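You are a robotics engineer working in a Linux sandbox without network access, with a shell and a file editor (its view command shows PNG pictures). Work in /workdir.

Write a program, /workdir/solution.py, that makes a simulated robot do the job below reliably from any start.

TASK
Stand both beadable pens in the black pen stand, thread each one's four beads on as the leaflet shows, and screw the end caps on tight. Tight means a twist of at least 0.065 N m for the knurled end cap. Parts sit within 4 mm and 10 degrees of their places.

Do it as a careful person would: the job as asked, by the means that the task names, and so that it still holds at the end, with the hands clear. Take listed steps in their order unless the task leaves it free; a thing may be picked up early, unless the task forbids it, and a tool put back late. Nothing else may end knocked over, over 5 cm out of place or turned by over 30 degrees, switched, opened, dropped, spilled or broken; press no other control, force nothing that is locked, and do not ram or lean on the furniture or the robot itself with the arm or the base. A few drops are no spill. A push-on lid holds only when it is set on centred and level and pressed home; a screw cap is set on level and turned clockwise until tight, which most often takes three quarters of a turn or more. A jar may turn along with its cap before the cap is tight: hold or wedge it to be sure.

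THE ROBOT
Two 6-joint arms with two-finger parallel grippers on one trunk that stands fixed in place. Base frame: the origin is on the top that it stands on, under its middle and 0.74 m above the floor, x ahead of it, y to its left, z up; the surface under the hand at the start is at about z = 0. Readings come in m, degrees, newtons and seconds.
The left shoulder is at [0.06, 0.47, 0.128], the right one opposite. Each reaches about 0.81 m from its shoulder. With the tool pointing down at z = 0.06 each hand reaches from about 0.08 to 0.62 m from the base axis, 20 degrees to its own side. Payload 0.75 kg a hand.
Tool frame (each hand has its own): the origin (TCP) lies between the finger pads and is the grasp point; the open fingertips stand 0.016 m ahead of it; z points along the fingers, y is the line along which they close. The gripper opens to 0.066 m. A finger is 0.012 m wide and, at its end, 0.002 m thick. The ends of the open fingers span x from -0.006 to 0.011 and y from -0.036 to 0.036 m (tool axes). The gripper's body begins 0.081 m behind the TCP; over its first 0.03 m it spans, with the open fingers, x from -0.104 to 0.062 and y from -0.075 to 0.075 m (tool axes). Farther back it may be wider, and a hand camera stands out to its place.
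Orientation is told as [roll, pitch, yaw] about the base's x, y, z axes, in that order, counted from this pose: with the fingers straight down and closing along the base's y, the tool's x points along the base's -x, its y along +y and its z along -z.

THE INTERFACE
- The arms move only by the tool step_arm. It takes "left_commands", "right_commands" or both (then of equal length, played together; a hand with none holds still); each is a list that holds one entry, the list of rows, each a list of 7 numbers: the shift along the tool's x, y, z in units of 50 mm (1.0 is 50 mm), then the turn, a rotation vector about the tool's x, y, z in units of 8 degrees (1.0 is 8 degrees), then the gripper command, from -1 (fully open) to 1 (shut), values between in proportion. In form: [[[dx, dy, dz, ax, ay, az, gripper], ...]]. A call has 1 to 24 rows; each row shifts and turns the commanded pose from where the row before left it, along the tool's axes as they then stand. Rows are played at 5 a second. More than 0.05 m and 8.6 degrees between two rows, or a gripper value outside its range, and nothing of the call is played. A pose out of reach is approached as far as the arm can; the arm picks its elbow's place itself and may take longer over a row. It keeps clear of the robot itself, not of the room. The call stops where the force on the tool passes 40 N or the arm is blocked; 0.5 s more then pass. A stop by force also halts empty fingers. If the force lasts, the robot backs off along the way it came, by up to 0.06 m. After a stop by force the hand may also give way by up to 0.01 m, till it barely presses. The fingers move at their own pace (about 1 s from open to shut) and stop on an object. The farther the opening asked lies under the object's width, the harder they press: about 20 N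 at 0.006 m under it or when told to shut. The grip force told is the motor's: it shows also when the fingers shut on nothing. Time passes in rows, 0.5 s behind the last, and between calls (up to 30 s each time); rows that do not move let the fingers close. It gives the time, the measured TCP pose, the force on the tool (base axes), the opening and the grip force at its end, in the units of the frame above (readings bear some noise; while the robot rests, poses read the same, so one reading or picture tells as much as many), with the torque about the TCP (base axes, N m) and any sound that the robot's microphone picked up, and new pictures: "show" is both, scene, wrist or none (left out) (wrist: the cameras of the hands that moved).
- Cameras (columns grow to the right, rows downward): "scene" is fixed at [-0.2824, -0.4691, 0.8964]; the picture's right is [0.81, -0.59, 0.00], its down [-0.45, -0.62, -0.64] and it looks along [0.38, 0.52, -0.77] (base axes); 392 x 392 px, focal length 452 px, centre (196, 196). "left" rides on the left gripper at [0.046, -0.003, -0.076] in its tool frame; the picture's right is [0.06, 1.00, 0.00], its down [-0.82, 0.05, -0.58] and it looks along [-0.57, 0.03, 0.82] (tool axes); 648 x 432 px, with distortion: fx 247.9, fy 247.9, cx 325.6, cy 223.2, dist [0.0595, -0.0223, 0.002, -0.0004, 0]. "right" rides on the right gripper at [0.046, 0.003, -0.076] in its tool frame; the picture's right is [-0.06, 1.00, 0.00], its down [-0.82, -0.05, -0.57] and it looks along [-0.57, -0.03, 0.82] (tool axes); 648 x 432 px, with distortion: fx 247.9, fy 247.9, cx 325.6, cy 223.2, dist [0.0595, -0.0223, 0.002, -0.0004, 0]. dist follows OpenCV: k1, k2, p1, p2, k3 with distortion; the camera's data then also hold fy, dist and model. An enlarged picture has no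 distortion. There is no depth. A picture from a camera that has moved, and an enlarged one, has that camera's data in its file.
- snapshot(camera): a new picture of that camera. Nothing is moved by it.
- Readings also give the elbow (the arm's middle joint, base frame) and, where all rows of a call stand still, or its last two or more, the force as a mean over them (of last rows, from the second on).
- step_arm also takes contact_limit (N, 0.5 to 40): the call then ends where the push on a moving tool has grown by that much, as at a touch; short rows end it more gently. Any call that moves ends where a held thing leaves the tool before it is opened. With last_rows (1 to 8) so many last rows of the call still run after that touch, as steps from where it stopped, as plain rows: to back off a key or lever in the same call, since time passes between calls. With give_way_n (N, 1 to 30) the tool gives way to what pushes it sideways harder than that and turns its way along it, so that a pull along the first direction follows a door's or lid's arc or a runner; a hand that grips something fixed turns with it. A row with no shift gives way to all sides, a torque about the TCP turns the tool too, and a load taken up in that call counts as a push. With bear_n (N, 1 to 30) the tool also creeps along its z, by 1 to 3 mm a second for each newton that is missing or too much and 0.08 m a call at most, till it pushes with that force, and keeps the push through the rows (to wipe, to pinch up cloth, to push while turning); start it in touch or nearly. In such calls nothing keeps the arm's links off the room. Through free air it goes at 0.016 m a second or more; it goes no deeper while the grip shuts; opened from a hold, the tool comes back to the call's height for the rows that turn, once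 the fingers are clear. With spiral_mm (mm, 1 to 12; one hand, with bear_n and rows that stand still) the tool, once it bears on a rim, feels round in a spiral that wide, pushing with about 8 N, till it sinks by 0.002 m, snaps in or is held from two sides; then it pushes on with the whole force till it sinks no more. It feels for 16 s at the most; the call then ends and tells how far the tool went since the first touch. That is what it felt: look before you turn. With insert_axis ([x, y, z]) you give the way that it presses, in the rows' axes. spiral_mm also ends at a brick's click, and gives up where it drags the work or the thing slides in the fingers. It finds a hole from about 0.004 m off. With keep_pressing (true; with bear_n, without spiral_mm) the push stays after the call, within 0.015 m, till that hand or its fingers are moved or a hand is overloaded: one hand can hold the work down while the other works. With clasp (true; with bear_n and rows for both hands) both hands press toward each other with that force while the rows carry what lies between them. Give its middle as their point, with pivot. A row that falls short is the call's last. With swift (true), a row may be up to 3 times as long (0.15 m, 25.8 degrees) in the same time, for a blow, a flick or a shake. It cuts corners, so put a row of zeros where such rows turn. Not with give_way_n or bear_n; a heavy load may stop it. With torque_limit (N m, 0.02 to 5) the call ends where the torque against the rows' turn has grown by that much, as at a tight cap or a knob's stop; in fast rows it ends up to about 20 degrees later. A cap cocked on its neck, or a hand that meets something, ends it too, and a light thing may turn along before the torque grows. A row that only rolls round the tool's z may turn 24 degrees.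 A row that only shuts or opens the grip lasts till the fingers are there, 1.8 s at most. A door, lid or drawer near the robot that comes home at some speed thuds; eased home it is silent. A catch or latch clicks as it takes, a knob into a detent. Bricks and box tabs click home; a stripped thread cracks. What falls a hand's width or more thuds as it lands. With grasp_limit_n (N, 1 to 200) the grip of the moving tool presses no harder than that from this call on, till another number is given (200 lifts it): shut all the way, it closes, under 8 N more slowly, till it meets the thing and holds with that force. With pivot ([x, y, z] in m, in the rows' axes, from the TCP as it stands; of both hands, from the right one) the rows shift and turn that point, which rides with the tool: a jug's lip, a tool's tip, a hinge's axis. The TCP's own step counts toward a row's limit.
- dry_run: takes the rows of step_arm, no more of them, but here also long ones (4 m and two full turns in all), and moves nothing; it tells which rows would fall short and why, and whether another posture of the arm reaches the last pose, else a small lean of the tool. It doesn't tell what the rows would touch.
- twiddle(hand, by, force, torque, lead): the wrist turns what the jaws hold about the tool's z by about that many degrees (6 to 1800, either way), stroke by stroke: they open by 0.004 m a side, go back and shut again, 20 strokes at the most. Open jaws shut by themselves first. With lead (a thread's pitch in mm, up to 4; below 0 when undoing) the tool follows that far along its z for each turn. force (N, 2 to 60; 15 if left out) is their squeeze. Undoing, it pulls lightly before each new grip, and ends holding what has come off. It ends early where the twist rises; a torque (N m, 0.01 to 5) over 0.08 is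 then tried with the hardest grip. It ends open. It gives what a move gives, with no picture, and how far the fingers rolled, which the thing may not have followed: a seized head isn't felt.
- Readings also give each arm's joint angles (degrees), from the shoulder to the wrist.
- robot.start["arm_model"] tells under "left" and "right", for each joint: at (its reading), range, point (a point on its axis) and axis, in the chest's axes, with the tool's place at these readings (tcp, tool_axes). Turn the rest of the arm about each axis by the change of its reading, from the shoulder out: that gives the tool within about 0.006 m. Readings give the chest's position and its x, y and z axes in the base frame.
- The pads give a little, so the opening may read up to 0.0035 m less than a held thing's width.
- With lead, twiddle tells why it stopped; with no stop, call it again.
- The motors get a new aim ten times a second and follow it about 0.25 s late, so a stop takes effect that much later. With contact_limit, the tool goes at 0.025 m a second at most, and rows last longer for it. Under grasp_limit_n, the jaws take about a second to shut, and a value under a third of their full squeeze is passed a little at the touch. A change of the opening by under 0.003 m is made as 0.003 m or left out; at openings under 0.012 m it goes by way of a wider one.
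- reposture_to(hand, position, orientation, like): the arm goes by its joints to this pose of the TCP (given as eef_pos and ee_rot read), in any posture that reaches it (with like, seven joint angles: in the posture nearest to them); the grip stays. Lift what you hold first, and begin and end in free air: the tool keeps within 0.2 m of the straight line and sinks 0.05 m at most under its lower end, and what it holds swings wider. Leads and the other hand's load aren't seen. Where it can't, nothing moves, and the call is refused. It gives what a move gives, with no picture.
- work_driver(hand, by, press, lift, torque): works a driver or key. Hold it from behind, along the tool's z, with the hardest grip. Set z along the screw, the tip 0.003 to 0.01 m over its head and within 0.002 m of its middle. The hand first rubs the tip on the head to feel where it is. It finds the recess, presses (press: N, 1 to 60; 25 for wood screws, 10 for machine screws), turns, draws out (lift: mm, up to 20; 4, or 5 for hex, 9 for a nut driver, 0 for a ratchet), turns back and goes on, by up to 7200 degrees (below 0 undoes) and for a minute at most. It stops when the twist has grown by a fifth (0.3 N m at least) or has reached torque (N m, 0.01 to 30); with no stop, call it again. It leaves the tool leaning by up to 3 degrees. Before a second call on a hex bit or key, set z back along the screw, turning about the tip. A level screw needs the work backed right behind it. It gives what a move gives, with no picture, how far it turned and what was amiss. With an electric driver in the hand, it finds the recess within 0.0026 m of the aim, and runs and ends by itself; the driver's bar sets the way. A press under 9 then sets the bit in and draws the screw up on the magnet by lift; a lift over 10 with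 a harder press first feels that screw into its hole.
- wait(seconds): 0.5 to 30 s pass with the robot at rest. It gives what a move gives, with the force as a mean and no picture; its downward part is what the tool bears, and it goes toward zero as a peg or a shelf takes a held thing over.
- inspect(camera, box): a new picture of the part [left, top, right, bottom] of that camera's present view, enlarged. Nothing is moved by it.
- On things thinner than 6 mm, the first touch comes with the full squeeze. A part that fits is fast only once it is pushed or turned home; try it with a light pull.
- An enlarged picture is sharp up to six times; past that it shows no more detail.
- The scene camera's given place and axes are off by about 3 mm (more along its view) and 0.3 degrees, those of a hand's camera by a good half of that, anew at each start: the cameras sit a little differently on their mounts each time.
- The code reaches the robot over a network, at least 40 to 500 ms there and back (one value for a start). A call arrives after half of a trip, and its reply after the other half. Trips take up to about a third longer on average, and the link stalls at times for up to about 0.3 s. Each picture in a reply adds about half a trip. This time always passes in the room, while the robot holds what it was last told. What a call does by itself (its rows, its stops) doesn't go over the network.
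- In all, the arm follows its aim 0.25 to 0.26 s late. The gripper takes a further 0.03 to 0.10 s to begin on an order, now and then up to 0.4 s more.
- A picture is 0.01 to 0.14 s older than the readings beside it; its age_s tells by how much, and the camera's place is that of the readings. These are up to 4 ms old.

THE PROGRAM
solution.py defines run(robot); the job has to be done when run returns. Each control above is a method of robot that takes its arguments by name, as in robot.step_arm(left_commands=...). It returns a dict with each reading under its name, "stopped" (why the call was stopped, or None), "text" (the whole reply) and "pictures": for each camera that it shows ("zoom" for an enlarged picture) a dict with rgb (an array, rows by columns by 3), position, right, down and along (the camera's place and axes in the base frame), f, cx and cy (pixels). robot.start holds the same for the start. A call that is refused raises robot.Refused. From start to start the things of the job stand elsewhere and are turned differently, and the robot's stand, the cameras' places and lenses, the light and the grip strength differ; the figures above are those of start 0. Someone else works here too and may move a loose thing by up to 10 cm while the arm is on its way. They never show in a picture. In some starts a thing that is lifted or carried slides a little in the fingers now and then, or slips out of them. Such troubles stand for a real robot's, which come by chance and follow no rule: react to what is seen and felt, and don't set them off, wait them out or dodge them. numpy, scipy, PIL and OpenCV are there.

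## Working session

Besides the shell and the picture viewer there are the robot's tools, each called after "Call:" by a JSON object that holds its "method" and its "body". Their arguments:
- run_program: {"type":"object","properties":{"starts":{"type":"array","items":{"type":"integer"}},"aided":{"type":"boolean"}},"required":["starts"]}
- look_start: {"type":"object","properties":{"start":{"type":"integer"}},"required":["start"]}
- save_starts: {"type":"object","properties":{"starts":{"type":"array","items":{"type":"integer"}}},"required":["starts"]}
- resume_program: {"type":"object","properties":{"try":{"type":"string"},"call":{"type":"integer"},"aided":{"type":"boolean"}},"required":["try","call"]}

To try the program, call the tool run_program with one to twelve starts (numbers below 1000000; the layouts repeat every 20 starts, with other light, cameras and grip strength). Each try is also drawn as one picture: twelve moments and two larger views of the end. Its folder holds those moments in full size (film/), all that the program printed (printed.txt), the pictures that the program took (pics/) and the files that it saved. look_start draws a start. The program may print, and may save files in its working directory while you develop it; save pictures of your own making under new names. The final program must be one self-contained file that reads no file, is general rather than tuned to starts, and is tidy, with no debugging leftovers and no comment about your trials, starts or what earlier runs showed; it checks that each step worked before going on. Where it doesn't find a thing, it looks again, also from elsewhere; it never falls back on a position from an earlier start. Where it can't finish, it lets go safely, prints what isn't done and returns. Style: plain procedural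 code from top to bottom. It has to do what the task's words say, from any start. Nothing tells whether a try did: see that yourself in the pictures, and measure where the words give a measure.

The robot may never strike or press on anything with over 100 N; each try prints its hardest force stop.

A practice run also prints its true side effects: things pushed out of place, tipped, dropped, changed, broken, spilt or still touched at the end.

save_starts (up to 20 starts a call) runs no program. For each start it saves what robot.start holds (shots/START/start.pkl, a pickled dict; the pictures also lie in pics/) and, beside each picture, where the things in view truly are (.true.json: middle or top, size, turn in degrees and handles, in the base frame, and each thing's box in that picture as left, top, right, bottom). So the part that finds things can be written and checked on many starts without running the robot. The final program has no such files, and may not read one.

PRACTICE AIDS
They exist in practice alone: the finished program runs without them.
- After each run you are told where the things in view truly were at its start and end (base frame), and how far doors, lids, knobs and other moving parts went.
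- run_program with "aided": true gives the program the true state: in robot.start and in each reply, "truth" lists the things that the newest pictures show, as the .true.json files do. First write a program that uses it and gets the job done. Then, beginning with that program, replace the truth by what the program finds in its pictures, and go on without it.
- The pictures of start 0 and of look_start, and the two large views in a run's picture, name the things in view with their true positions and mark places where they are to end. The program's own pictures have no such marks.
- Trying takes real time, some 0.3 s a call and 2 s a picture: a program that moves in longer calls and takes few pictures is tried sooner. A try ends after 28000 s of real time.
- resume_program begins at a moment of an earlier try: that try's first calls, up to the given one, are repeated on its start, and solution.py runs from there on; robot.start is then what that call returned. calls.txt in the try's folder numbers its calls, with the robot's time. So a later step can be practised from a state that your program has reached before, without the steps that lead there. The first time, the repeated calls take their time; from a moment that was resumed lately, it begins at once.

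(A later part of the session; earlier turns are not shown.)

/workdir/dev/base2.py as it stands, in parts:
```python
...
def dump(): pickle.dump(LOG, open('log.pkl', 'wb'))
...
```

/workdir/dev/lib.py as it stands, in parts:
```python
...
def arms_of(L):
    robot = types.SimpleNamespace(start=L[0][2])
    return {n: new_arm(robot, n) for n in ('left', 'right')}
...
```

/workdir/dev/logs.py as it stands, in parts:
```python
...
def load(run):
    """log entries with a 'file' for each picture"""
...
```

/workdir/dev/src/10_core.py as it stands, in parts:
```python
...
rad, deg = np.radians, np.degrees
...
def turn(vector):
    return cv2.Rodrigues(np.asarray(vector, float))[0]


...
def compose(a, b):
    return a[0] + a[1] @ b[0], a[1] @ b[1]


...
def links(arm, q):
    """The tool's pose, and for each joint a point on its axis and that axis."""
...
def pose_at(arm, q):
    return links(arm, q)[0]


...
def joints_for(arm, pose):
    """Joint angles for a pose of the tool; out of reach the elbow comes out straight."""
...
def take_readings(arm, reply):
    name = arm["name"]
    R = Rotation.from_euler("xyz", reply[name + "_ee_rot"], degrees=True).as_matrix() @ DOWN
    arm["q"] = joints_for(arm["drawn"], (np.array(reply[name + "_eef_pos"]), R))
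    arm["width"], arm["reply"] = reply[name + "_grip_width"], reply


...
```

```bash
cd /workdir/dev; cat > show.py <<'EOF'
"""show.py run [first last] [kinds]: the notes of a run, compactly"""
from logs import *
import sys
from scipy.spatial.transform import Rotation
mm=lambda v: '('+' '.join('%.1f'%x for x in np.asarray(v)*1000)+')'
def ax(R): a=R[:,2]; return 't%.0f/az%.0f'%(np.degrees(np.arccos(np.clip(a[2],-1,1))),np.degrees(np.arctan2(a[1],a[0])))
def tool(R):
    M=R@np.diag([-1.,1,-1]); yaw=np.degrees(np.arctan2(-M[0,1],M[1,1])); p=np.degrees(np.arctan2(-M[2,0],M[2,2])); return 'yaw%.0f p%.0f'%(yaw,p)
def inh(h): a=h[1][:,2]; return mm(h[0])+' lean%.0f skew%.0f'%(np.degrees(np.arctan2(a[0],-a[2])),np.degrees(np.arcsin(np.clip(a[1],-1,1))))
def fmt(a):
    k=a[0]
    if k=='spot': return 'spot %s %s %.0f'%(mm(a[1][:2]),a[2],a[3])
    if k=='examine': return 'examine %s %s %s'%(a[1],mm(a[2][0]),{n:round(float(s)) for n,s in a[3].items()})
    if k=='examined': return 'examined %s %s %s'%(a[1],mm(a[2][0]),ax(a[2][1]))
    if k=='sight': return 'sight %s moved %s %s->%s score %.0f share %.2f %s'%(a[1],mm(a[3][0]-a[2][0]),ax(a[2][1]),ax(a[3][1]),a[4],a[5],a[6])
    if k=='pen': return 'pen %s n=%d %s %s share %.2f col %s'%(a[1],a[2],mm(a[4][0]),ax(a[4][1]),a[5],bool(a[6]))
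    if k=='stand': return 'stand %.2f %.2f %s'%(a[1],a[2],mm(a[3][0]))
    if k=='grasp': return 'grasp %s cost %.2f '%(a[1],a[2])+('%s %s %s open %.0f'%(a[3][0],mm(a[3][1][0]),tool(a[3][1][1]),a[3][2]*1000) if a[3] else 'NONE')
    if k=='load': return 'load %s %s w%.1f'%(a[1],inh(a[2]),a[3]*1000)
    if k=='closed': return 'closed %s %s w%.1f %s'%(a[1],a[2],a[3]*1000,inh(a[4]))
    if k=='settle': return 'settle %s -> %s'%(mm(a[1]),a[2] if isinstance(a[2],str) else mm(a[2]))
    if k=='lower': return 'lower %s %s w%.1f F%s'%(mm(a[1]),a[2],a[3]*1000,a[4])
    if k=='mount': return 'mount %s %s %s holds %s'%(a[1],a[2],None if a[3] is None else tool(a[3]),a[4])
    if k=='set down': return 'set down %s cost %.2f '%(a[1],a[2][0])+('%s %s'%(mm(a[2][1][0][0]),tool(a[2][1][0][1])) if a[2][1] else 'NONE')
    if k=='hover stand': return 'hover stand %.2f %s %s'%(a[1],mm(a[2][:3]),np.degrees(a[2][3:]))
    if k=='twiddle': return 'twiddle '+' | '.join(l for l in a[1].split('\n') if 'roll' in l or 'twist' in l)[:300]
    if k=='lost': return 'LOST %s %s'%(a[1],mm(a[2]))
    return ' '.join(str(x) for x in a)
if __name__=='__main__':
    L=load(sys.argv[1]); a=sys.argv[2:]; lo,hi=(int(a[0]),int(a[1])) if len(a)>1 and a[0].isdigit() else (0,10**9)
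    kinds=a[-1].split(',') if a and not a[-1].isdigit() else None
    clock=0;calls=0
    for i,e in enumerate(L):
        if e[2]: clock=e[2].get('clock',clock); calls+=e[0]!='start'
        if not lo<=i<=hi: continue
        if e[0]=='note' and (not kinds or e[1][0] in kinds or (kinds[0]=='-' and e[1][0] not in kinds)) and not (kinds and kinds[0]=='-' and e[1][0] in kinds): print(i,'c%d t%.0f'%(calls,clock),fmt(e[1]))
        elif e[2] and (e[2].get('stopped') or 'out of reach' in e[2].get('text','')): print(i,'t%.0f'%clock,'STOP',e[0],e[2].get('stopped'))
    print('cpu %.0f'%L[-1][3],'pictures',sum(e[0]=='inspect' for e in L))
EOF
python3 show.py 020_start1; python3 show.py 020_start2 | head -230
```

```text
44 c43 t79 stand 0.69 0.73 (246.3 -13.3 -0.2)
49 c47 t86 spot (155.8 -295.4) purple 44
51 c48 t86 spot (265.8 -253.4) green 38
53 c49 t86 spot (111.8 -221.4) cap 28
55 c50 t86 spot (95.8 -279.4) white 97
57 c51 t86 spot (411.8 -317.4) None -99
59 c52 t86 spot (413.8 -359.4) silver -23
61 c53 t86 spot (401.8 -369.4) silver -23
63 c54 t86 spot (107.8 -365.4) silver -31
65 c55 t86 spot (283.8 -219.4) silver -24
67 c56 t86 spot (289.8 -121.4) silver 28
69 c57 t86 spot (283.8 -159.4) silver -28
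71 c58 t86 spot (247.8 -267.4) silver -27
76 c62 t98 spot (230.0 242.5) red 46
78 c63 t98 spot (140.0 266.5) yellow 58
80 c64 t98 spot (184.0 256.5) blue 53
82 c65 t98 spot (160.0 174.5) cap 18
84 c66 t98 spot (98.0 206.5) silver 57
86 c67 t98 spot (162.0 266.5) silver -34
88 c68 t98 spot (102.0 370.5) silver -31
90 c69 t98 spot (282.0 218.5) silver -24
92 c70 t98 spot (282.0 162.5) silver -24
94 c71 t98 spot (210.0 112.5) silver -26
96 c72 t98 spot (216.0 266.5) silver -33
98 c73 t98 spot (282.0 258.5) silver -27
100 c73 t98 step pink pink
101 c73 t98 grasp pink cost 0.58 left (258.9 189.5 76.0) yaw15 p-0 open 32
105 c76 t108 pen pink n=1 (257.4 188.4 48.7) t0/az121 share 0.77 col True
108 c78 t111 settle (0.7 0.0 0.7) -> (0.7 0.0 0.7)
112 c81 t113 settle (-0.0 -1.0 -0.9) -> (0.1 -0.2 1.1)
114 c82 t115 closed pink None w10.9 (2.1 0.1 25.3) lean0 skew-0
117 c84 t117 pen pink n=1 (259.0 189.7 111.0) t1/az55 share 0.89 col True
118 c84 t117 load pink (1.5 0.6 23.8) lean-0 skew0 w10.9
120 c84 t117 mount pink left yaw-73 p-0 holds True
123 c86 t120 pen pink n=1 (241.2 24.2 112.5) t0/az104 share 0.86 col True
124 c86 t120 load pink (0.6 -0.8 23.5) lean0 skew0 w10.9
126 c87 t120 hover stand 0.90 (1.1 -1.7 -0.3) [ 0.01 -0.02  0.34]
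134 c94 t126 settle (-0.2 0.5 -0.4) -> (0.4 1.5 -0.2)
136 c95 t126 lower (0.2 -1.9 3.9) None w10.9 F[-0.5, -0.8, 1.3]
139 c96 t127 mount pink left yaw-71 p0 holds True
142 c98 t128 pen pink n=1 (246.3 24.1 111.7) t1/az131 share 0.82 col True
143 c98 t128 load pink (-0.1 -1.0 24.2) lean1 skew-0 w10.9
145 c99 t128 hover stand 0.89 (-0.1 0.1 -0.2) [-0.01 -0.02  0.01]
153 c106 t134 settle (0.2 1.5 -4.1) -> (0.3 0.4 -0.6)
155 c107 t135 lower (-0.9 -0.8 3.0) None w10.9 F[-0.6, -0.9, 0.7]
158 c108 t136 mount pink left yaw-70 p1 holds True
161 c110 t137 pen pink n=1 (243.2 25.0 115.4) t0/az-53 share 0.89 col True
162 c110 t137 load pink (0.6 -1.2 23.6) lean0 skew0 w10.9
164 c111 t137 hover stand 0.89 (0.0 -0.2 -0.3) [-0.01 -0.02  0.  ]
172 c118 t143 settle (-0.8 0.4 -1.8) -> (-1.0 -0.6 -2.1)
174 c119 t144 lower (2.1 -1.0 3.4) None w10.9 F[0.3, 0.4, 0.3]
177 c120 t145 mount pink left None holds True
178 c120 t145 set down pink cost 10.35 (323.9 318.8 42.5) yaw180 p-50
183 c124 t154 settle (0.3 -0.5 1.2) -> (0.3 -0.5 1.2)
185 c125 t155 settle (0.4 -0.2 -1.3) -> (0.4 -0.2 -1.3)
188 c127 t157 grasp pink cost 1.22 left (326.2 320.2 45.1) yaw-0 p30 open 32
196 c134 t169 pen pink n=1 (305.7 319.8 28.6) t50/az-1 share 0.14 col False
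197 c134 t169 grasp pink cost 1.22 left (326.2 320.2 45.1) yaw-0 p30 open 32
201 c137 t171 pen pink n=1 (305.3 319.2 28.0) t50/az-1 share 0.11 col False
202 c137 t171 grasp pink cost 1.22 left (326.2 320.2 45.1) yaw-0 p30 open 32
206 c140 t173 pen pink n=1 (305.7 317.8 28.6) t50/az0 share 0.16 col False
207 c140 t173 grasp pink cost 1.22 left (326.2 320.2 45.1) yaw-0 p30 open 32
211 c143 t174 pen pink n=1 (304.8 317.3 29.3) t50/az1 share 0.18 col False
212 c143 t174 grasp pink cost 1.22 left (326.2 320.2 45.1) yaw-0 p30 open 32
216 c146 t176 pen pink n=1 (306.0 319.8 27.7) t50/az-1 share 0.11 col False
217 c146 t176 grasp pink cost 1.22 left (326.2 320.2 45.1) yaw-0 p30 open 32
221 c149 t178 pen pink n=1 (304.7 318.6 28.5) t50/az-1 share 0.16 col False
cpu 20 pictures 58
50 c49 t93 stand 0.78 0.57 (215.8 -19.0 0.8)
55 c53 t100 spot (182.0 -202.0) green 47
57 c54 t100 spot (140.0 -142.0) purple 50
59 c55 t100 spot (244.0 -122.0) white 75
61 c56 t100 spot (400.0 -376.0) None -99
63 c57 t100 spot (410.0 -330.0) silver -31
65 c58 t100 spot (198.0 -266.0) cap 9
67 c59 t100 spot (412.0 -356.0) silver -23
69 c60 t100 spot (102.0 -364.0) silver -33
71 c61 t100 spot (284.0 -220.0) silver -27
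73 c62 t100 spot (148.0 -270.0) silver -27
75 c63 t100 spot (282.0 -162.0) silver -23
77 c64 t100 spot (162.0 -270.0) silver -22
82 c68 t113 spot (256.6 235.1) red 43
84 c69 t113 spot (250.6 97.1) blue 33
86 c70 t113 spot (178.6 271.1) gold 43
88 c71 t113 spot (96.6 365.1) cap -25
90 c72 t113 spot (226.6 175.1) cap 16
92 c73 t113 spot (280.6 217.1) silver -25
94 c74 t113 spot (282.6 157.1) silver -27
96 c75 t113 spot (130.6 261.1) silver -32
98 c76 t113 spot (120.6 261.1) silver -33
100 c77 t113 spot (80.6 359.1) silver -28
102 c78 t113 spot (208.6 107.1) silver -30
104 c79 t113 spot (210.6 261.1) silver -34
106 c79 t113 step pink pink
107 c79 t113 grasp pink cost 0.53 left (257.5 186.3 76.0) yaw15 p-0 open 32
111 c82 t124 pen pink n=1 (255.9 185.5 49.4) t0/az-172 share 0.76 col True
114 c84 t127 settle (-0.2 0.2 0.5) -> (-0.2 0.2 0.5)
116 c85 t128 settle (0.1 -0.4 -0.0) -> (0.1 -0.4 -0.0)
118 c86 t130 closed pink None w10.9 (2.2 -1.4 23.7) lean0 skew0
121 c88 t132 pen pink n=1 (255.9 185.6 114.4) t1/az74 share 0.88 col True
122 c88 t132 load pink (1.7 0.3 21.9) lean-1 skew1 w10.9
124 c88 t132 mount pink left yaw-76 p-1 holds True
127 c90 t135 pen pink n=1 (216.3 20.4 109.3) t1/az91 share 0.48 col True
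128 c90 t135 load pink (0.8 -0.2 23.1) lean0 skew1 w11.1
130 c91 t135 hover stand 0.53 (0.0 0.9 -0.1) [-0.   -0.    0.61]
138 c98 t142 settle (-0.7 0.4 0.7) -> (0.2 -0.5 -1.1)
140 c99 t143 lower (0.6 -1.4 1.4) None w11.1 F[0.9, -0.5, 0.0]
142 c100 t144 lower (1.0 -2.7 4.1) None w11.1 F[-0.4, -0.7, 9.4]
145 c101 t145 mount pink left yaw-77 p0 holds True
148 c103 t146 pen pink n=1 (216.1 20.0 112.0) t1/az-99 share 0.71 col True
149 c103 t146 load pink (-0.7 -0.3 24.8) lean-1 skew0 w11.1
151 c104 t146 hover stand 0.55 (0.0 -0.2 -0.1) [-0.04 -0.    0.02]
159 c111 t152 settle (-2.1 -0.5 0.2) -> (0.2 0.6 -0.1)
161 c112 t153 lower (0.3 -0.7 2.4) None w11.1 F[0.0, -0.1, 1.2]
163 c113 t154 lower (0.5 -1.5 2.9) None w11.1 F[-1.0, 0.1, 6.8]
173 c122 t166 pen pink n=2 (215.0 22.0 48.1) t1/az99 share 0.48 col True
174 c122 t166 pen pink n=2 (214.8 23.1 74.1) t0/az-68 share 0.27 col False
176 c122 t166 step teal teal
177 c122 t166 grasp teal cost 0.56 right (256.8 -190.7 76.0) yaw75 p-0 open 32
182 c126 t175 pen teal n=1 (256.5 -191.5 48.4) t0/az127 share 0.80 col True
185 c128 t177 settle (0.1 0.2 1.2) -> (0.1 0.2 1.2)
188 c130 t179 settle (-1.5 0.1 -0.5) -> (0.5 -0.2 0.3)
190 c131 t181 closed teal None w10.9 (1.9 -1.5 25.6) lean0 skew1
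193 c133 t183 pen teal n=1 (257.5 -191.1 111.4) t0/az126 share 0.77 col False
195 c133 t183 mount teal right yaw74 p0 holds True
198 c135 t185 pen teal n=1 (214.9 -58.6 113.2) t1/az113 share 0.75 col True
199 c135 t185 load teal (2.2 -0.7 24.1) lean-0 skew0 w10.9
201 c136 t185 hover stand 0.92 (0.0 0.3 -0.5) [ 0.03 -0.01 -0.08]
203 c137 t186 settle (-0.3 -0.2 0.3) -> (-0.3 -0.2 0.3)
205 c138 t188 lower (-0.3 -0.6 -0.2) None w10.9 F[0.5, 0.0, -0.7]
207 c139 t188 lower (-0.4 0.3 0.4) None w10.9 F[-0.1, 1.0, 0.7]
209 c140 t189 lower (-0.0 0.3 -0.6) None w10.9 F[0.0, -0.2, 0.9]
211 c141 t190 lower (-0.2 0.0 1.0) None w10.9 F[-0.1, 1.3, 1.0]
213 c142 t191 lower (0.1 0.3 0.2) None w10.9 F[0.0, 1.1, 1.0]
225 c153 t204 pen teal n=2 (215.5 -58.1 46.5) t0/az95 share 0.87 col True
226 c153 t204 pen teal n=2 (215.6 -57.2 75.6) t1/az-110 share 0.28 col False
228 c153 t204 step blue teal
233 c157 t215 examine blue (250.8 96.0 8.1) {'blue': 65}
234 c157 t215 examined blue (251.3 95.5 5.5) t0/az-90
235 c157 t215 grasp blue cost 2.27 right (251.3 96.7 19.4) yaw90 p-10 open 32
244 c165 t231 sight blue moved (-0.9 2.9 1.7) t0/az-90->t0/az89 score 81 share 0.91 blue
248 c168 t234 settle (-0.8 0.6 -0.8) -> (-0.2 0.2 -0.9)
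250 c169 t234 settle (0.6 0.8 0.5) -> (0.6 0.8 0.5)
252 c170 t236 closed blue None w15.9 (4.6 -0.2 13.5) lean-11 skew0
255 c172 t238 sight blue moved (0.3 -0.5 -0.1) t1/az87->t1/az101 score 68 share 0.90 blue
256 c172 t238 load blue (5.1 -0.3 13.5) lean-10 skew0 w15.9
258 c172 t238 mount blue right yaw60 p-10 holds True
266 c179 t245 pen teal n=3 (216.1 -58.7 47.4) t0/az106 share 0.64 col True
268 c180 t245 sight blue moved (0.1 -0.2 -2.7) t0/az40->t1/az16 score 50 share 0.94 blue
269 c180 t245 load blue (5.7 -0.6 16.2) lean-11 skew-0 w15.9
277 c187 t252 settle (-0.9 0.6 -1.6) -> (0.4 0.5 -0.1)
279 c188 t253 lower (2.1 0.9 1.8) None w15.9 F[0.4, 0.4, 1.4]
281 c189 t254 lower (-0.1 -0.6 -0.8) None w15.9 F[-0.6, 1.9, 0.6]
283 c190 t255 lower (0.4 1.2 0.7) None w15.9 F[0.6, -0.4, 0.9]
285 c191 t256 lower (-0.1 0.8 0.6) None w15.9 F[0.3, 0.6, 0.9]
289 c194 t258 sight blue moved (-0.3 0.1 1.1) t0/az106->t1/az123 score 64 share 0.80 blue
291 c194 t258 step purple pink
296 c198 t263 examine purple (138.8 -141.2 14.1) {'purple': 62}
297 c198 t263 examined purple (138.2 -140.4 14.8) t0/az-90
298 c198 t263 grasp purple cost 0.81 right (138.8 -141.4 25.1) yaw-60 p-10 open 32
304 c203 t271 sight purple moved (-0.1 0.0 -0.5) t0/az-90->t1/az86 score 97 share 0.96 purple
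306 c204 t272 settle (0.9 -0.4 1.5) -> (0.9 -0.4 1.5)
308 c205 t273 settle (-0.5 -0.4 0.2) -> (-0.5 -0.4 0.2)
310 c206 t275 closed purple None w16.3 (3.2 0.2 8.2) lean-9 skew0
313 c208 t276 sight purple moved (0.6 0.4 -0.0) t0/az86->t0/az58 score 73 share 0.92 purple
314 c208 t276 load purple (3.3 0.7 8.2) lean-10 skew0 w16.3
316 c208 t276 mount purple right yaw75 p-10 holds True
324 c215 t286 pen pink n=3 (216.7 21.9 47.9) t0/az104 share 0.72 col True
326 c216 t286 sight purple moved (0.9 -1.2 -0.2) t0/az1->t1/az9 score 59 share 0.87 purple
327 c216 t286 load purple (4.2 -0.5 8.2) lean-10 skew0 w16.3
335 c223 t293 settle (0.7 -0.9 -5.3) -> (-0.1 1.1 -0.3)
337 c224 t294 lower (-0.9 1.8 4.5) None w16.3 F[-0.3, -0.2, 0.2]
340 c225 t295 mount purple right yaw75 p-10 holds True
347 c231 t300 pen pink n=3 (216.9 22.2 47.2) t0/az103 share 0.72 col True
349 c232 t300 sight purple moved (0.3 0.3 -0.5) t0/az-33->t0/az42 score 51 share 0.85 purple
350 c232 t300 load purple (3.9 -0.7 8.7) lean-10 skew0 w16.3
358 c239 t307 settle (-0.2 0.1 1.2) -> (0.2 0.5 0.1)
360 c240 t308 lower (1.2 2.2 4.1) None w16.3 F[0.0, -0.1, 2.0]
363 c241 t309 mount purple right yaw75 p-10 holds True
370 c247 t314 pen pink n=3 (216.7 21.9 47.5) t0/az106 share 0.74 col True
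372 c248 t314 sight purple moved (-0.2 -0.2 -0.2) t0/az-172->t0/az-141 score 54 share 0.80 purple
373 c248 t314 load purple (4.2 -0.6 8.9) lean-10 skew0 w16.1
376 c250 t316 settle (-0.0 -1.1 -1.8) -> (0.2 -0.3 0.5)
378 c251 t317 lower (0.2 0.9 1.7) None w16.1 F[-0.5, 0.9, 0.5]
380 c252 t318 lower (-0.2 0.3 -1.4) None w16.1 F[0.8, 3.1, 1.2]
382 c253 t319 lower (0.1 -0.5 0.1) None w16.1 F[-0.5, 0.9, 0.5]
384 c254 t320 lower (0.0 -0.2 1.6) None w16.1 F[0.1, 0.2, 0.7]
388 c257 t323 sight purple moved (0.1 0.2 0.5) t0/az106->t0/az135 score 64 share 0.83 purple
390 c257 t323 step yellow teal
394 c260 t330 examine gold (179.5 272.3 4.0) {'white': -21, 'silver': 61, 'cap': 33}
395 c260 t330 examined silver (179.8 273.0 4.4) t0/az-90
400 c264 t337 spot (118.0 -122.0) cap -18
402 c265 t337 spot (248.0 -248.0) silver 27
404 c266 t337 spot (164.0 -118.0) silver -27
406 c267 t337 spot (254.0 -192.0) cap -18
408 c268 t337 spot (204.0 -116.0) silver -17
410 c269 t337 spot (44.0 -44.0) silver -25
412 c270 t337 spot (216.0 -98.0) silver -36
414 c271 t337 spot (52.0 18.0) silver -42
416 c272 t337 spot (226.0 -72.0) silver -36
418 c273 t337 spot (52.0 -34.0) cap -24
422 c276 t346 spot (284.0 102.0) cap -11
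424 c277 t346 spot (282.0 -208.0) cap -10
426 c278 t346 spot (142.0 98.0) silver -21
428 c279 t346 spot (156.0 96.0) silver -21
430 c280 t346 spot (288.0 -228.0) silver -20
432 c281 t346 spot (288.0 -190.0) silver -22
434 c282 t346 spot (254.0 28.0) silver -26
436 c283 t346 spot (252.0 -84.0) silver -27
438 c284 t346 spot (160.0 110.0) silver -25
440 c285 t346 spot (262.0 100.0) silver -25
442 c286 t346 spot (432.0 -84.0) silver -32
444 c287 t346 spot (244.0 98.0) silver -25
449 c291 t363 spot (190.0 106.0) silver -25
451 c292 t363 spot (194.0 -114.0) silver -25
453 c293 t363 spot (204.0 108.0) silver -23
455 c294 t363 spot (180.0 106.0) silver -24
457 c295 t363 spot (282.0 148.0) silver -37
459 c296 t363 spot (166.0 106.0) silver -26
461 c297 t363 spot (164.0 260.0) silver -27
463 c298 t363 spot (224.0 260.0) silver -33
465 c299 t363 spot (192.0 262.0) silver -31
467 c300 t363 spot (132.0 260.0) silver -32
469 c301 t363 spot (124.0 260.0) silver -34
475 c306 t383 spot (-62.0 36.0) silver -31
477 c307 t383 spot (-120.0 26.0) silver -32
479 c308 t383 spot (110.0 -128.0) silver -26
481 c309 t383 spot (132.0 -114.0) silver -26
483 c310 t383 spot (14.0 48.0) silver -25
485 c311 t383 spot (160.0 -114.0) silver -22
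487 c312 t383 spot (-30.0 54.0) silver -25
489 c313 t383 spot (186.0 -114.0) silver -23
491 c314 t383 spot (210.0 -84.0) silver -24
493 c315 t383 spot (-76.0 32.0) silver -29
499 c320 t402 spot (250.0 42.0) silver -29
501 c321 t402 spot (286.0 136.0) silver -20
503 c322 t402 spot (148.0 104.0) silver -24
505 c323 t402 spot (280.0 106.0) cap -15
507 c324 t402 spot (254.0 20.0) silver -21
509 c325 t402 spot (262.0 106.0) silver -24
511 c326 t402 spot (252.0 106.0) silver -25
513 c327 t402 spot (200.0 104.0) silver -25
515 c328 t402 spot (218.0 106.0) silver -23
517 c329 t402 spot (234.0 106.0) silver -23
519 c330 t402 spot (226.0 46.0) silver -35
526 c336 t423 spot (250.0 -194.0) silver -23
528 c337 t423 spot (346.0 -442.0) gold -28
530 c338 t423 spot (356.0 -406.0) silver -29
532 c339 t423 spot (160.0 -484.0) silver -33
534 c340 t423 spot (354.0 -466.0) silver -25
536 c341 t423 spot (282.0 -216.0) silver -32
538 c342 t423 spot (280.0 -156.0) silver -35
540 c343 t423 spot (166.0 -120.0) silver -29
542 c344 t423 spot (162.0 -428.0) silver -37
546 c347 t434 spot (256.0 -192.0) white -9
548 c348 t434 spot (412.0 -122.0) silver -24
550 c349 t434 spot (112.0 -220.0) silver -30
552 c350 t434 spot (284.0 -168.0) silver -26
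554 c351 t434 spot (110.0 122.0) silver -23
556 c352 t434 spot (116.0 100.0) silver -24
558 c353 t434 spot (144.0 102.0) silver -22
560 c354 t434 spot (224.0 -116.0) silver -30
562 c355 t434 spot (278.0 -116.0) silver -22
564 c356 t434 spot (112.0 -172.0) silver -32
569 c360 t449 spot (252.0 40.0) silver -28
571 c361 t449 spot (282.0 -184.0) cap -4
573 c362 t449 spot (280.0 -208.0) cap -19
575 c363 t449 spot (290.0 -256.0) silver -17
577 c364 t449 spot (254.0 0.0) silver -23
579 c365 t449 spot (290.0 -230.0) silver -23
581 c366 t449 spot (254.0 -54.0) silver -32
583 c367 t449 spot (254.0 -64.0) cap -32
585 c368 t449 spot (194.0 -22.0) silver -34
587 c369 t449 spot (194.0 -6.0) silver -34
589 c370 t449 spot (256.0 -36.0) silver -31
594 c374 t465 spot (318.0 184.0) yellow 68
596 c375 t465 spot (252.0 186.0) cap -24
598 c376 t465 spot (276.0 -114.0) silver -18
600 c377 t465 spot (174.0 -110.0) silver -22
602 c378 t465 spot (282.0 158.0) silver -25
604 c379 t465 spot (282.0 228.0) silver -28
606 c380 t465 spot (282.0 210.0) silver -29
608 c381 t465 spot (282.0 138.0) silver -23
610 c382 t465 spot (212.0 108.0) silver -32
612 c383 t465 spot (282.0 116.0) silver -19
615 c385 t474 examine yellow (319.0 184.4 7.5) {'yellow': 83, 'gold': -4}
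616 c385 t474 examined yellow (319.1 182.8 8.0) t0/az-90
617 c385 t474 grasp yellow cost 2.04 left (317.4 176.5 17.3) yaw-105 p20 open 32
621 c388 t477 sight yellow moved (-4.3 -2.9 -0.2) t0/az-90->t2/az-0 score -20 share 0.01 grey
624 c390 t478 examine yellow (319.1 182.8 8.0) {'white': -85, 'silver': -52, 'cap': -53}
628 c393 t481 examine yellow (319.1 182.8 8.0) {'white': -96, 'silver': -57, 'cap': -60}
632 c396 t486 spot (327.1 266.8) None -99
634 c397 t486 spot (253.1 184.8) cap -15
636 c398 t486 spot (281.1 212.8) silver -25
638 c399 t486 spot (271.1 262.8) silver -24
640 c400 t486 spot (195.1 262.8) silver -27
642 c401 t486 spot (211.1 108.8) silver -30
644 c402 t486 spot (283.1 160.8) silver -22Traceback (most recent call last):
  File "/workdir/dev/show.py", line 36, in <module>
    if e[0]=='note' and (not kinds or e[1][0] in kinds or (kinds[0]=='-' and e[1][0] not in kinds)) and not (kinds and kinds[0]=='-' and e[1][0] in kinds): print(i,'c%d t%.0f'%(calls,clock),fmt(e[1]))
                                                                                                                                                            ~~~~~^^^^^^^^^^^^^^^^^^^^^^^^^^^^^^^^^^^^^^^
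BrokenPipeError: [Errno 32] Broken pipe
```

```bash
cd /workdir/dev; cat > an_trim.py <<'EOF'
from lib import *
def joint_log(L):
    """for each moving call: arm name, aims (list), q before, q after"""
    arms=arms_of(L); out=[]
    for i,e in enumerate(L):
        if not e[2] or 'left_eef_pos' not in e[2] or e[0]=='start': continue
        before={n:a['q'] for n,a in arms.items()}
        if e[0]=='reposture_to': arms[e[1]['hand']]['aim']=before[e[1]['hand']]
        for a in arms.values(): take_readings(a,e[2])
        if e[0]=='twiddle': arms[e[1]['hand']]['aim']=arms[e[1]['hand']]['q']
        if e[0]=='step_arm':
            n='left' if 'left_commands' in e[1] else 'right'; a=arms[n]; old=a['aim']
            P=pose_at(a['drawn'],a['aim'])
            for r in e[1][n+'_commands'][0]: P=compose(P,(np.array(r[:3])*.05,turn(rad(8)*np.array(r[3:6]))))
            a['aim']=joints_for(a['drawn'],P)
            out.append((i,n,old,a['aim'],before[n],a['q'],len(e[1][n+'_commands'][0]),e[2]['clock']))
            if e[2]['stopped'] or 'out of reach' in e[2]['text']: a['aim']=a['q']
    return out
if __name__=='__main__':
    L=load(sys.argv[1]); lo,hi=int(sys.argv[2]),int(sys.argv[3])
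    f=lambda v:' '.join('%6.2f'%x for x in deg(v))
    for i,n,a0,a1,q0,q1,rows,t in joint_log(L):
        if lo<=i<=hi: print(i,rows,'t%.1f'%t,'| daim',f(a1-a0),'| dq',f(q1-q0),'| aim-q',f(a1-q1))
        if i<=hi: last=q1
    print(f(last))
EOF
python3 an_trim.py 020_start1 119 175; python3 an_trim.py 020_start2 317 385
```

```text
121 12 t119.7 | daim -14.32  26.22 -36.44   0.43  11.17  74.93 | dq -14.01  25.35 -36.56   0.51  11.13  74.02 | aim-q  -0.17  -0.41  -1.07   0.10   0.12   0.68
127 2 t120.9 | daim   0.82   1.02   3.15   0.05  -3.00  -1.69 | dq   0.31   0.98   2.10   0.07  -2.86  -0.61 | aim-q   0.34  -0.36  -0.02   0.09  -0.03  -0.40
128 1 t121.7 | daim   0.00   0.00   0.00   0.00   0.32  -0.00 | dq   0.03   0.30   0.13   0.07   0.46  -0.13 | aim-q   0.30  -0.66  -0.15   0.02  -0.16  -0.27
129 1 t122.4 | daim   0.00  -1.30  -0.00  -0.40  -0.63   0.00 | dq   0.02  -0.00   0.03  -0.25  -0.44  -0.30 | aim-q   0.29  -1.97  -0.17  -0.13  -0.35   0.03
130 1 t123.3 | daim   0.00  -0.27  -0.00   0.37  -0.05  -0.00 | dq   0.03  -0.21   0.01   0.08  -0.10   0.02 | aim-q   0.26  -2.02  -0.18   0.16  -0.30   0.01
131 1 t124.0 | daim  -0.00  -0.11  -0.00  -0.00   0.00   0.00 | dq  -0.05  -0.24  -0.05   0.06  -0.23  -0.13 | aim-q   0.30  -1.89  -0.13   0.10  -0.07   0.14
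132 1 t124.8 | daim   0.00   1.15   0.00  -0.00   0.48   0.00 | dq   0.03   0.01   0.01   0.15   0.58   0.05 | aim-q   0.27  -0.75  -0.14  -0.05  -0.17   0.08
133 1 t125.5 | daim   0.00   0.10  -0.00  -0.48  -0.47   0.00 | dq   0.01   0.07   0.04  -0.45  -0.59   0.03 | aim-q   0.26  -0.72  -0.19  -0.09  -0.06   0.05
135 2 t126.5 | daim   0.10   0.20   1.86  -0.00  -2.06   0.72 | dq   0.01   0.01   1.41   0.04  -1.83  -0.00 | aim-q   0.35  -0.53   0.26  -0.13  -0.28   0.77
137 2 t127.4 | daim   0.02  -1.74  -3.77   0.01   3.67  -0.02 | dq   0.11  -0.27  -2.72  -0.18   3.78   0.44 | aim-q   0.25  -2.00  -0.79   0.05  -0.39   0.31
140 1 t128.2 | daim  -0.68  -0.22  -1.72   0.76   1.94  -1.07 | dq  -0.04  -0.06  -1.84   0.62   1.83  -0.29 | aim-q  -0.39  -2.16  -0.67   0.19  -0.28  -0.47
146 2 t129.4 | daim  -0.08   1.92   3.20  -0.58  -2.45  -1.58 | dq  -0.17   0.15   2.57  -0.28  -2.77  -1.57 | aim-q  -0.30  -0.39  -0.03  -0.11   0.05  -0.47
147 1 t130.2 | daim   0.00   0.38   0.00   0.43   0.37   0.00 | dq   0.02   0.33   0.17   0.33   0.09  -0.04 | aim-q  -0.32  -0.34  -0.20  -0.01   0.33  -0.44
148 1 t130.9 | daim   0.00   0.00   0.00  -0.46  -0.32  -0.00 | dq  -0.03   0.32  -0.09  -0.19   0.07  -0.11 | aim-q  -0.29  -0.65  -0.10  -0.28  -0.06  -0.32
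149 1 t131.7 | daim   0.00  -1.21   0.00   0.00  -0.06   0.00 | dq  -0.08   0.00   0.03  -0.01  -0.14  -0.07 | aim-q  -0.21  -1.87  -0.13  -0.27   0.03  -0.26
150 1 t132.4 | daim   0.00  -0.19   0.00   0.47  -0.00  -0.00 | dq  -0.01   0.00  -0.02   0.01   0.13   0.08 | aim-q  -0.20  -2.06  -0.11   0.19  -0.10  -0.33
151 1 t133.2 | daim   0.00  -0.18   0.00   0.18  -0.05  -0.00 | dq   0.01  -0.19   0.04   0.39  -0.18  -0.12 | aim-q  -0.21  -2.05  -0.16  -0.02   0.03  -0.21
152 1 t134.0 | daim   0.00  -0.00   0.00  -0.45   0.30  -0.00 | dq   0.01  -0.13  -0.01  -0.31   0.05   0.05 | aim-q  -0.22  -1.92  -0.15  -0.16   0.27  -0.26
154 3 t135.1 | daim   0.54   1.45   1.58  -0.00  -2.23   0.65 | dq  -0.02  -0.01   1.69  -0.15  -2.06   0.21 | aim-q   0.34  -0.47  -0.25  -0.02   0.11   0.17
156 2 t136.1 | daim   0.02  -1.74  -3.77   0.00   3.67  -0.00 | dq   0.06  -0.52  -2.53  -0.03   3.37   0.02 | aim-q   0.30  -1.69  -1.49   0.02   0.40   0.15
159 1 t136.8 | daim   0.14   1.38  -2.59  -0.04   2.73  -0.63 | dq   0.03  -0.04  -2.32   0.03   2.37  -0.01 | aim-q   0.41  -0.26  -1.76  -0.05   0.76  -0.47
165 2 t138.0 | daim   0.04   0.50   4.54   0.38  -4.58   0.74 | dq   0.13   0.60   2.97   0.04  -3.90   0.02 | aim-q   0.31  -0.37  -0.20   0.30   0.08   0.25
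166 1 t138.8 | daim   0.00   0.18   0.00  -0.41   0.32   0.00 | dq   0.01   0.29   0.32   0.04   0.19  -0.01 | aim-q   0.30  -0.48  -0.52  -0.15   0.21   0.26
167 1 t139.6 | daim   0.00  -1.25   0.00  -0.15  -0.58   0.00 | dq   0.01  -0.03   0.04  -0.22  -0.39   0.08 | aim-q   0.29  -1.70  -0.56  -0.08   0.02   0.18
168 1 t140.3 | daim  -0.00  -0.20   0.00  -0.00  -0.05  -0.00 | dq   0.01   0.06  -0.12   0.01   0.07   0.10 | aim-q   0.28  -1.96  -0.44  -0.08  -0.10   0.08
169 1 t141.1 | daim   0.00  -0.19   0.00  -0.00  -0.00   0.00 | dq   0.02  -0.04   0.02   0.00   0.02   0.02 | aim-q   0.26  -2.12  -0.46  -0.08  -0.12   0.06
170 1 t142.0 | daim  -0.00  -0.18   0.00   0.00   0.00  -0.00 | dq   0.01  -0.49   0.03  -0.15  -0.45  -0.02 | aim-q   0.25  -1.81  -0.49   0.07   0.33   0.08
171 1 t142.8 | daim   0.00   1.24   0.00   0.36   0.52  -0.00 | dq  -0.00   0.03  -0.04   0.33   0.50  -0.00 | aim-q   0.25  -0.60  -0.45   0.09   0.35   0.08
173 2 t143.7 | daim  -0.64   0.54   1.64  -0.00  -2.43  -0.73 | dq  -0.04   0.43   1.16   0.15  -1.95  -0.37 | aim-q  -0.35  -0.49   0.03  -0.05  -0.13  -0.28
175 2 t144.7 | daim   0.02  -1.73  -3.78   0.00   3.67   0.01 | dq   0.02  -0.12  -2.72  -0.13   3.36  -0.09 | aim-q  -0.36  -2.10  -1.03   0.08   0.18  -0.18
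-64.65  26.73  71.46  -5.76  83.77   2.89
317 5 t278.5 | daim  -0.12  -7.24 -12.25   0.51  19.36  -2.26 | dq  -0.05  -7.33 -12.15   0.64  19.42  -2.11 | aim-q  -0.25  -1.33  -1.12   0.14   0.17  -0.72
318 18 t282.8 | daim -11.68  33.16 -50.41   7.80   1.32 -147.68 | dq -11.52  31.88 -49.68   7.45   1.22 -147.66 | aim-q  -0.41  -0.05  -1.84   0.49   0.27  -0.74
320 5 t284.6 | daim   7.11  -1.66   0.54  -1.15  -0.74   7.26 | dq   6.61   0.19  -0.28  -1.02  -0.37   6.45 | aim-q   0.10  -1.90  -1.03   0.36  -0.10   0.07
322 4 t286.4 | daim  -4.06  -8.40  14.54   1.13  -5.13  -4.07 | dq  -3.79  -8.79  14.43   1.22  -5.56  -3.82 | aim-q  -0.17  -1.51  -0.92   0.27   0.33  -0.18
328 2 t288.1 | daim   0.85   1.88   2.51  -0.70  -3.48   0.98 | dq   0.52   0.64   1.85  -0.61  -2.97   0.80 | aim-q   0.15  -0.27  -0.26   0.18  -0.18  -0.00
329 1 t288.9 | daim   0.00   0.46  -0.00  -0.20   0.42  -0.00 | dq  -0.03   0.29   0.32   0.06   0.09  -0.05 | aim-q   0.18  -0.10  -0.58  -0.08   0.14   0.05
330 1 t289.8 | daim   0.00   0.08  -0.00  -0.18  -0.43  -0.00 | dq   0.04   0.04   0.11  -0.48  -0.38   0.04 | aim-q   0.14  -0.06  -0.69   0.23   0.10   0.01
331 1 t290.6 | daim   0.00   0.00  -0.00   0.42  -0.00   0.00 | dq  -0.01   0.21   0.06   0.36   0.16   0.01 | aim-q   0.15  -0.27  -0.74   0.29  -0.06  -0.00
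332 1 t291.4 | daim  -0.00  -1.23   0.00  -0.45  -0.15  -0.00 | dq  -0.01   0.06   0.17  -0.29  -0.45   0.05 | aim-q   0.15  -1.57  -0.91   0.13   0.24  -0.05
333 1 t292.3 | daim  -0.00  -0.32   0.00   0.39  -0.00   0.00 | dq  -0.01  -0.23   0.13   0.03   0.00  -0.11 | aim-q   0.16  -1.66  -1.04   0.49   0.24   0.07
334 1 t293.1 | daim  -0.00  -0.20   0.00   0.09  -0.00   0.00 | dq   0.00  -0.22  -0.15  -0.00   0.37   0.02 | aim-q   0.16  -1.65  -0.89   0.58  -0.13   0.05
336 3 t294.3 | daim   0.05   1.35   0.81  -0.00  -1.12   0.03 | dq   0.03   0.10   0.34   0.42  -1.02   0.09 | aim-q   0.19  -0.40  -0.42   0.16  -0.22  -0.01
338 2 t295.4 | daim  -0.03  -1.13  -5.14  -0.01   4.43   0.08 | dq  -0.03  -0.03  -4.00   0.01   4.04  -0.05 | aim-q   0.19  -1.50  -1.56   0.14   0.17   0.12
341 2 t296.4 | daim  -3.78   9.26 -14.16   0.42   6.19  -3.89 | dq  -3.44   7.75 -13.67  -0.00   6.00  -3.30 | aim-q  -0.16   0.01  -2.05   0.56   0.36  -0.48
343 6 t298.5 | daim   7.40  -0.35   0.75  -1.09  -0.38   7.29 | dq   6.98   0.24   0.70  -0.67  -0.45   6.67 | aim-q   0.27  -0.57  -2.01   0.14   0.43   0.14
345 4 t300.1 | daim  -4.13  -9.29  13.90   0.84  -5.25  -4.22 | dq  -3.64  -8.13  12.22   0.74  -4.55  -3.74 | aim-q  -0.22  -1.74  -0.33   0.24  -0.27  -0.34
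351 2 t301.9 | daim   0.56  -0.03   4.70  -0.50  -4.62   0.69 | dq   0.11  -0.25   5.31  -0.37  -5.29  -0.04 | aim-q   0.24  -1.52  -0.95   0.11   0.41   0.38
352 1 t302.8 | daim  -0.00  -0.10   0.00  -0.00  -0.00   0.00 | dq  -0.01  -0.00  -0.04   0.06   0.55  -0.01 | aim-q   0.24  -1.62  -0.91   0.05  -0.15   0.39
353 1 t303.6 | daim  -0.00  -0.08   0.00  -0.00  -0.42   0.00 | dq   0.03   0.03  -0.04  -0.08  -0.29   0.04 | aim-q   0.21  -1.73  -0.86   0.13  -0.27   0.35
354 1 t304.4 | daim  -0.00  -0.08   0.00  -0.00  -0.15   0.00 | dq  -0.03  -0.09   0.08   0.05  -0.49  -0.05 | aim-q   0.24  -1.72  -0.95   0.08   0.07   0.40
355 1 t305.3 | daim   0.00  -0.00   0.00   0.00   0.41  -0.00 | dq   0.02   0.01  -0.11  -0.04   0.50   0.05 | aim-q   0.22  -1.73  -0.84   0.12  -0.02   0.35
356 1 t306.1 | daim   0.00  -0.00   0.00  -0.00  -0.37   0.00 | dq   0.00  -0.01   0.03   0.03  -0.42  -0.02 | aim-q   0.21  -1.72  -0.87   0.09   0.03   0.37
357 1 t306.9 | daim   0.00  -0.00   0.00   0.00   0.42  -0.00 | dq   0.01   0.02  -0.07  -0.04   0.45   0.03 | aim-q   0.20  -1.74  -0.80   0.12   0.00   0.33
359 2 t308.0 | daim  -0.00   1.24   0.90   0.01  -1.35  -0.62 | dq   0.03  -0.07   0.65  -0.21  -1.50  -0.05 | aim-q   0.17  -0.43  -0.55   0.34   0.16  -0.24
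361 2 t309.0 | daim  -0.03  -1.18  -5.04  -0.01   4.38   0.64 | dq   0.05  -0.02  -4.81  -0.12   4.72   0.14 | aim-q   0.09  -1.58  -0.78   0.45  -0.18   0.26
364 2 t310.1 | daim  -3.95   9.69 -14.20   1.54   6.77  -3.66 | dq  -3.80   8.52 -13.65   1.49   6.36  -2.87 | aim-q  -0.06  -0.42  -1.33   0.50   0.22  -0.53
366 6 t312.2 | daim   7.60  -1.73   0.66  -1.77  -0.16   7.10 | dq   7.13  -0.22   0.28  -1.07   0.44   6.21 | aim-q   0.41  -1.93  -0.95  -0.20  -0.38   0.36
368 4 t313.8 | daim  -4.09  -8.11  14.20   0.56  -5.89  -3.97 | dq  -3.47  -8.73  14.10   0.09  -6.07  -3.36 | aim-q  -0.21  -1.31  -0.85   0.28  -0.20  -0.25
374 2 t315.4 | daim  -0.10   1.71   3.07   0.19  -3.65  -0.08 | dq  -0.03   0.40   3.22   0.06  -4.11  -0.11 | aim-q  -0.29  -0.01  -0.99   0.40   0.26  -0.23
375 1 t316.2 | daim   0.00   0.15  -0.00   0.00   0.48  -0.00 | dq   0.02   0.33  -0.16  -0.05   0.42   0.04 | aim-q  -0.31  -0.19  -0.84   0.46   0.32  -0.26
377 1 t317.1 | daim  -0.03   0.03   1.10   0.01  -1.37  -0.05 | dq  -0.02   0.20   0.50   0.01  -0.70  -0.05 | aim-q  -0.31  -0.37  -0.24   0.46  -0.35  -0.26
379 1 t317.9 | daim  -0.01  -1.12   1.51   0.01  -1.42  -0.04 | dq  -0.02   0.01   1.64   0.11  -1.64  -0.02 | aim-q  -0.30  -1.49  -0.37   0.36  -0.13  -0.28
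381 3 t319.1 | daim  -0.02   1.17   1.44   0.02  -1.57  -0.06 | dq  -0.07  -0.04   1.70   0.05  -1.76  -0.15 | aim-q  -0.26  -0.29  -0.64   0.33   0.06  -0.19
383 3 t320.4 | daim   0.54   0.67   2.59   0.02  -3.27  -0.04 | dq   0.03   0.50   2.59   0.01  -3.19   0.08 | aim-q   0.26  -0.11  -0.63   0.34  -0.02  -0.31
385 1 t321.4 | daim   0.00   0.00   0.00   0.00  -0.00   0.00 | dq   0.02   0.08   0.09  -0.01  -0.07   0.02 | aim-q   0.24  -0.19  -0.73   0.35   0.06  -0.33
 71.46  25.28  74.37   2.61  68.82  -5.00
```

```bash
cd /workdir/dev; cat > an_band.py <<'EOF'
from an_trim import *
import glob
rows=[]
for run in sorted(glob.glob('../runs/019*')+glob.glob('../runs/020*')):
    L=load(run); arms=arms_of(L)
    for a in arms.values(): pass
    if '019' in run:
        # those runs began without fix_aim: the aim starts at the drawn start readings
        pass
    try: J=joint_log(L)
    except KeyError:
        continue
    for i,n,a0,a1,q0,q1,nr,t in J:
        if L[i][2]['stopped']: continue
        (p,R),piv,axs=links(arms[n]['drawn'],q1)
        g=lambda j,pt: np.cross(axs[j],pt-piv[j])[2]
        wrist=piv[3]; cam=wrist+R[:,0]*0.1
        G=np.array([[g(j,piv[2])*(j==1),g(j,wrist)*(j in(1,2)),g(j,wrist+R[:,2]*.1)-g(j,wrist),g(j,cam)-g(j,wrist)] for j in range(6)])
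        rows.append(dict(run=run,arm=n,da=a1-a0,dq=q1-q0,e0=a0-q0,e1=a1-q1,G=G,nr=nr,F=L[i][2][n+'_force'],M=L[i][2][n+'_moment'],q=q1))
pickle.dump(rows,open('../tmp/band.pkl','wb')); print(len(rows),set(r['run'] for r in rows))
F=np.array([r['F'] for r in rows]); print('force',np.percentile(F,[0.5,2,16,50,84,98,99.5],axis=0).T)
for j in range(6):
    R=[r for r in rows if abs(r['dq'][j])>rad(1)]
    s=np.sign([r['dq'][j] for r in R]); G=np.array([r['G'][j] for r in R]); e=deg([r['e1'][j] for r in R])
    c=np.linalg.lstsq(np.c_[G,np.ones(len(R)),s],e,rcond=None)[0]; grav=np.abs(G@c[:4])
    A=np.c_[G,np.ones(len(R)),s,s*grav]; c=np.linalg.lstsq(A,e,rcond=None)[0]; res=e-A@c
    print(j,len(R),'coef',c,'rms %.2f'%res.std(),'lag1 corr %.2f'%np.corrcoef(res[1:],res[:-1])[0,1])
    for key in sorted(set((r['run'],r['arm']) for r in R)):
        k=np.array([(r['run'],r['arm'])==key for r in R]); print('     ',key[0][-10:],key[1],k.sum(),'mean %.2f dir %.2f'%(res[k].mean(),(res*s)[k].mean()))
EOF
python3 an_band.py
```

```text
927 {'../runs/019_start112', '../runs/020_start1', '../runs/019_start116', '../runs/019_start107', '../runs/019_start104', '../runs/020_start2', '../runs/019_start115'}
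force [[-3.34 -2.75 -1.2   0.    1.1   2.    2.54]
 [-4.7  -3.7  -1.68  0.    1.5   3.75  4.4 ]
 [-2.64 -2.2  -1.3   0.    1.2   2.3  12.31]]
0 533 coef [ 0.    0.    0.    0.   -0.02  0.3   0.  ] rms 0.68 lag1 corr -0.01
      9_start104 left 30 mean 0.05 dir -0.01
      9_start104 right 33 mean 0.05 dir 0.00
      9_start107 left 33 mean 0.13 dir -0.03
      9_start107 right 34 mean -0.34 dir 0.16
      9_start112 left 37 mean 0.00 dir -0.06
      9_start112 right 31 mean -0.08 dir -0.13
      9_start115 left 31 mean -0.02 dir -0.09
      9_start115 right 27 mean 0.00 dir -0.12
      9_start116 left 32 mean 0.01 dir -0.03
      9_start116 right 36 mean -0.26 dir 0.31
      020_start1 left 18 mean 0.09 dir -0.09
      020_start1 right 13 mean -0.08 dir 0.23
      020_start2 left 84 mean 0.16 dir 0.07
      020_start2 right 94 mean 0.03 dir -0.10
1 692 coef [-0.82  3.1   2.15  0.31  0.3   0.23  0.35] rms 0.75 lag1 corr 0.03
      9_start104 left 38 mean -0.04 dir -0.01
      9_start104 right 46 mean 0.03 dir -0.05
      9_start107 left 46 mean -0.02 dir -0.03
      9_start107 right 45 mean 0.15 dir 0.06
      9_start112 left 51 mean 0.08 dir 0.05
      9_start112 right 39 mean 0.13 dir -0.01
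      9_start115 left 39 mean -0.18 dir 0.00
      9_start115 right 31 mean -0.04 dir -0.02
      9_start116 left 42 mean -0.09 dir -0.02
      9_start116 right 50 mean -0.39 dir 0.37
      020_start1 left 28 mean -0.00 dir -0.02
      020_start1 right 14 mean 0.05 dir -0.11
      020_start2 left 103 mean -0.07 dir -0.10
      020_start2 right 120 mean 0.19 dir -0.06
2 739 coef [ 0.    1.03  1.72 -0.67 -0.26  0.5   0.26] rms 0.46 lag1 corr 0.31
      9_start104 left 40 mean -0.01 dir 0.05
      9_start104 right 48 mean 0.05 dir 0.07
      9_start107 left 49 mean -0.09 dir -0.02
      9_start107 right 43 mean 0.71 dir 0.03
      9_start112 left 52 mean -0.13 dir 0.08
      9_start112 right 37 mean -0.05 dir 0.05
      9_start115 left 37 mean 0.21 dir -0.16
      9_start115 right 33 mean -0.01 dir -0.02
      9_start116 left 46 mean 0.08 dir -0.04
      9_start116 right 52 mean 0.02 dir 0.10
      020_start1 left 40 mean -0.02 dir 0.01
      020_start1 right 14 mean -0.01 dir -0.11
      020_start2 left 106 mean -0.00 dir -0.05
      020_start2 right 142 mean -0.21 dir -0.01
3 477 coef [ 0.   -0.    6.4  -0.24  0.08  0.16  0.22] rms 0.50 lag1 corr 0.06
      9_start104 left 32 mean -0.05 dir 0.01
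      9_start104 right 34 mean -0.11 dir -0.03
      9_start107 left 32 mean -0.11 dir -0.07
      9_start107 right 32 mean 0.44 dir -0.02
      9_start112 left 44 mean -0.04 dir -0.05
      9_start112 right 32 mean -0.04 dir 0.02
      9_start115 left 31 mean -0.09 dir -0.03
      9_start115 right 28 mean -0.11 dir 0.03
      9_start116 left 32 mean -0.05 dir -0.05
      9_start116 right 36 mean 0.15 dir 0.23
      020_start1 left 16 mean 0.04 dir -0.05
      020_start1 right 9 mean -0.03 dir 0.12
      020_start2 left 59 mean -0.08 dir 0.00
      020_start2 right 60 mean 0.08 dir -0.03
4 732 coef [ 0.   -0.    1.96  0.7   0.05  0.19 -0.22] rms 0.94 lag1 corr 0.03
      9_start104 left 38 mean 0.04 dir 0.02
      9_start104 right 45 mean -0.12 dir 0.02
      9_start107 left 49 mean 0.14 dir -0.03
      9_start107 right 42 mean -0.46 dir -0.07
      9_start112 left 54 mean -0.03 dir 0.02
      9_start112 right 39 mean -0.11 dir 0.03
      9_start115 left 36 mean -0.12 dir -0.08
      9_start115 right 34 mean -0.05 dir -0.03
      9_start116 left 46 mean -0.05 dir -0.06
      9_start116 right 49 mean 0.43 dir 0.52
      020_start1 left 39 mean -0.05 dir -0.01
      020_start1 right 12 mean 0.07 dir -0.29
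      020_start2 left 109 mean 0.07 dir -0.05
      020_start2 right 140 mean 0.02 dir -0.06
5 623 coef [ 0.    0.    0.   29.33  0.1   0.27  1.46] rms 1.65 lag1 corr 0.01
      9_start104 left 38 mean -0.11 dir -0.08
      9_start104 right 39 mean 0.08 dir -0.09
      9_start107 left 43 mean -0.04 dir 0.06
      9_start107 right 39 mean -0.49 dir 0.08
      9_start112 left 50 mean -0.10 dir -0.17
      9_start112 right 39 mean -0.10 dir 0.01
      9_start115 left 35 mean -0.22 dir -0.10
      9_start115 right 30 mean 0.04 dir -0.14
      9_start116 left 41 mean -0.07 dir -0.07
      9_start116 right 45 mean 0.81 dir 0.78
      020_start1 left 21 mean -0.09 dir -0.20
      020_start1 right 13 mean -0.06 dir -0.02
      020_start2 left 92 mean 0.17 dir -0.17
      020_start2 right 98 mean -0.10 dir 0.05
```

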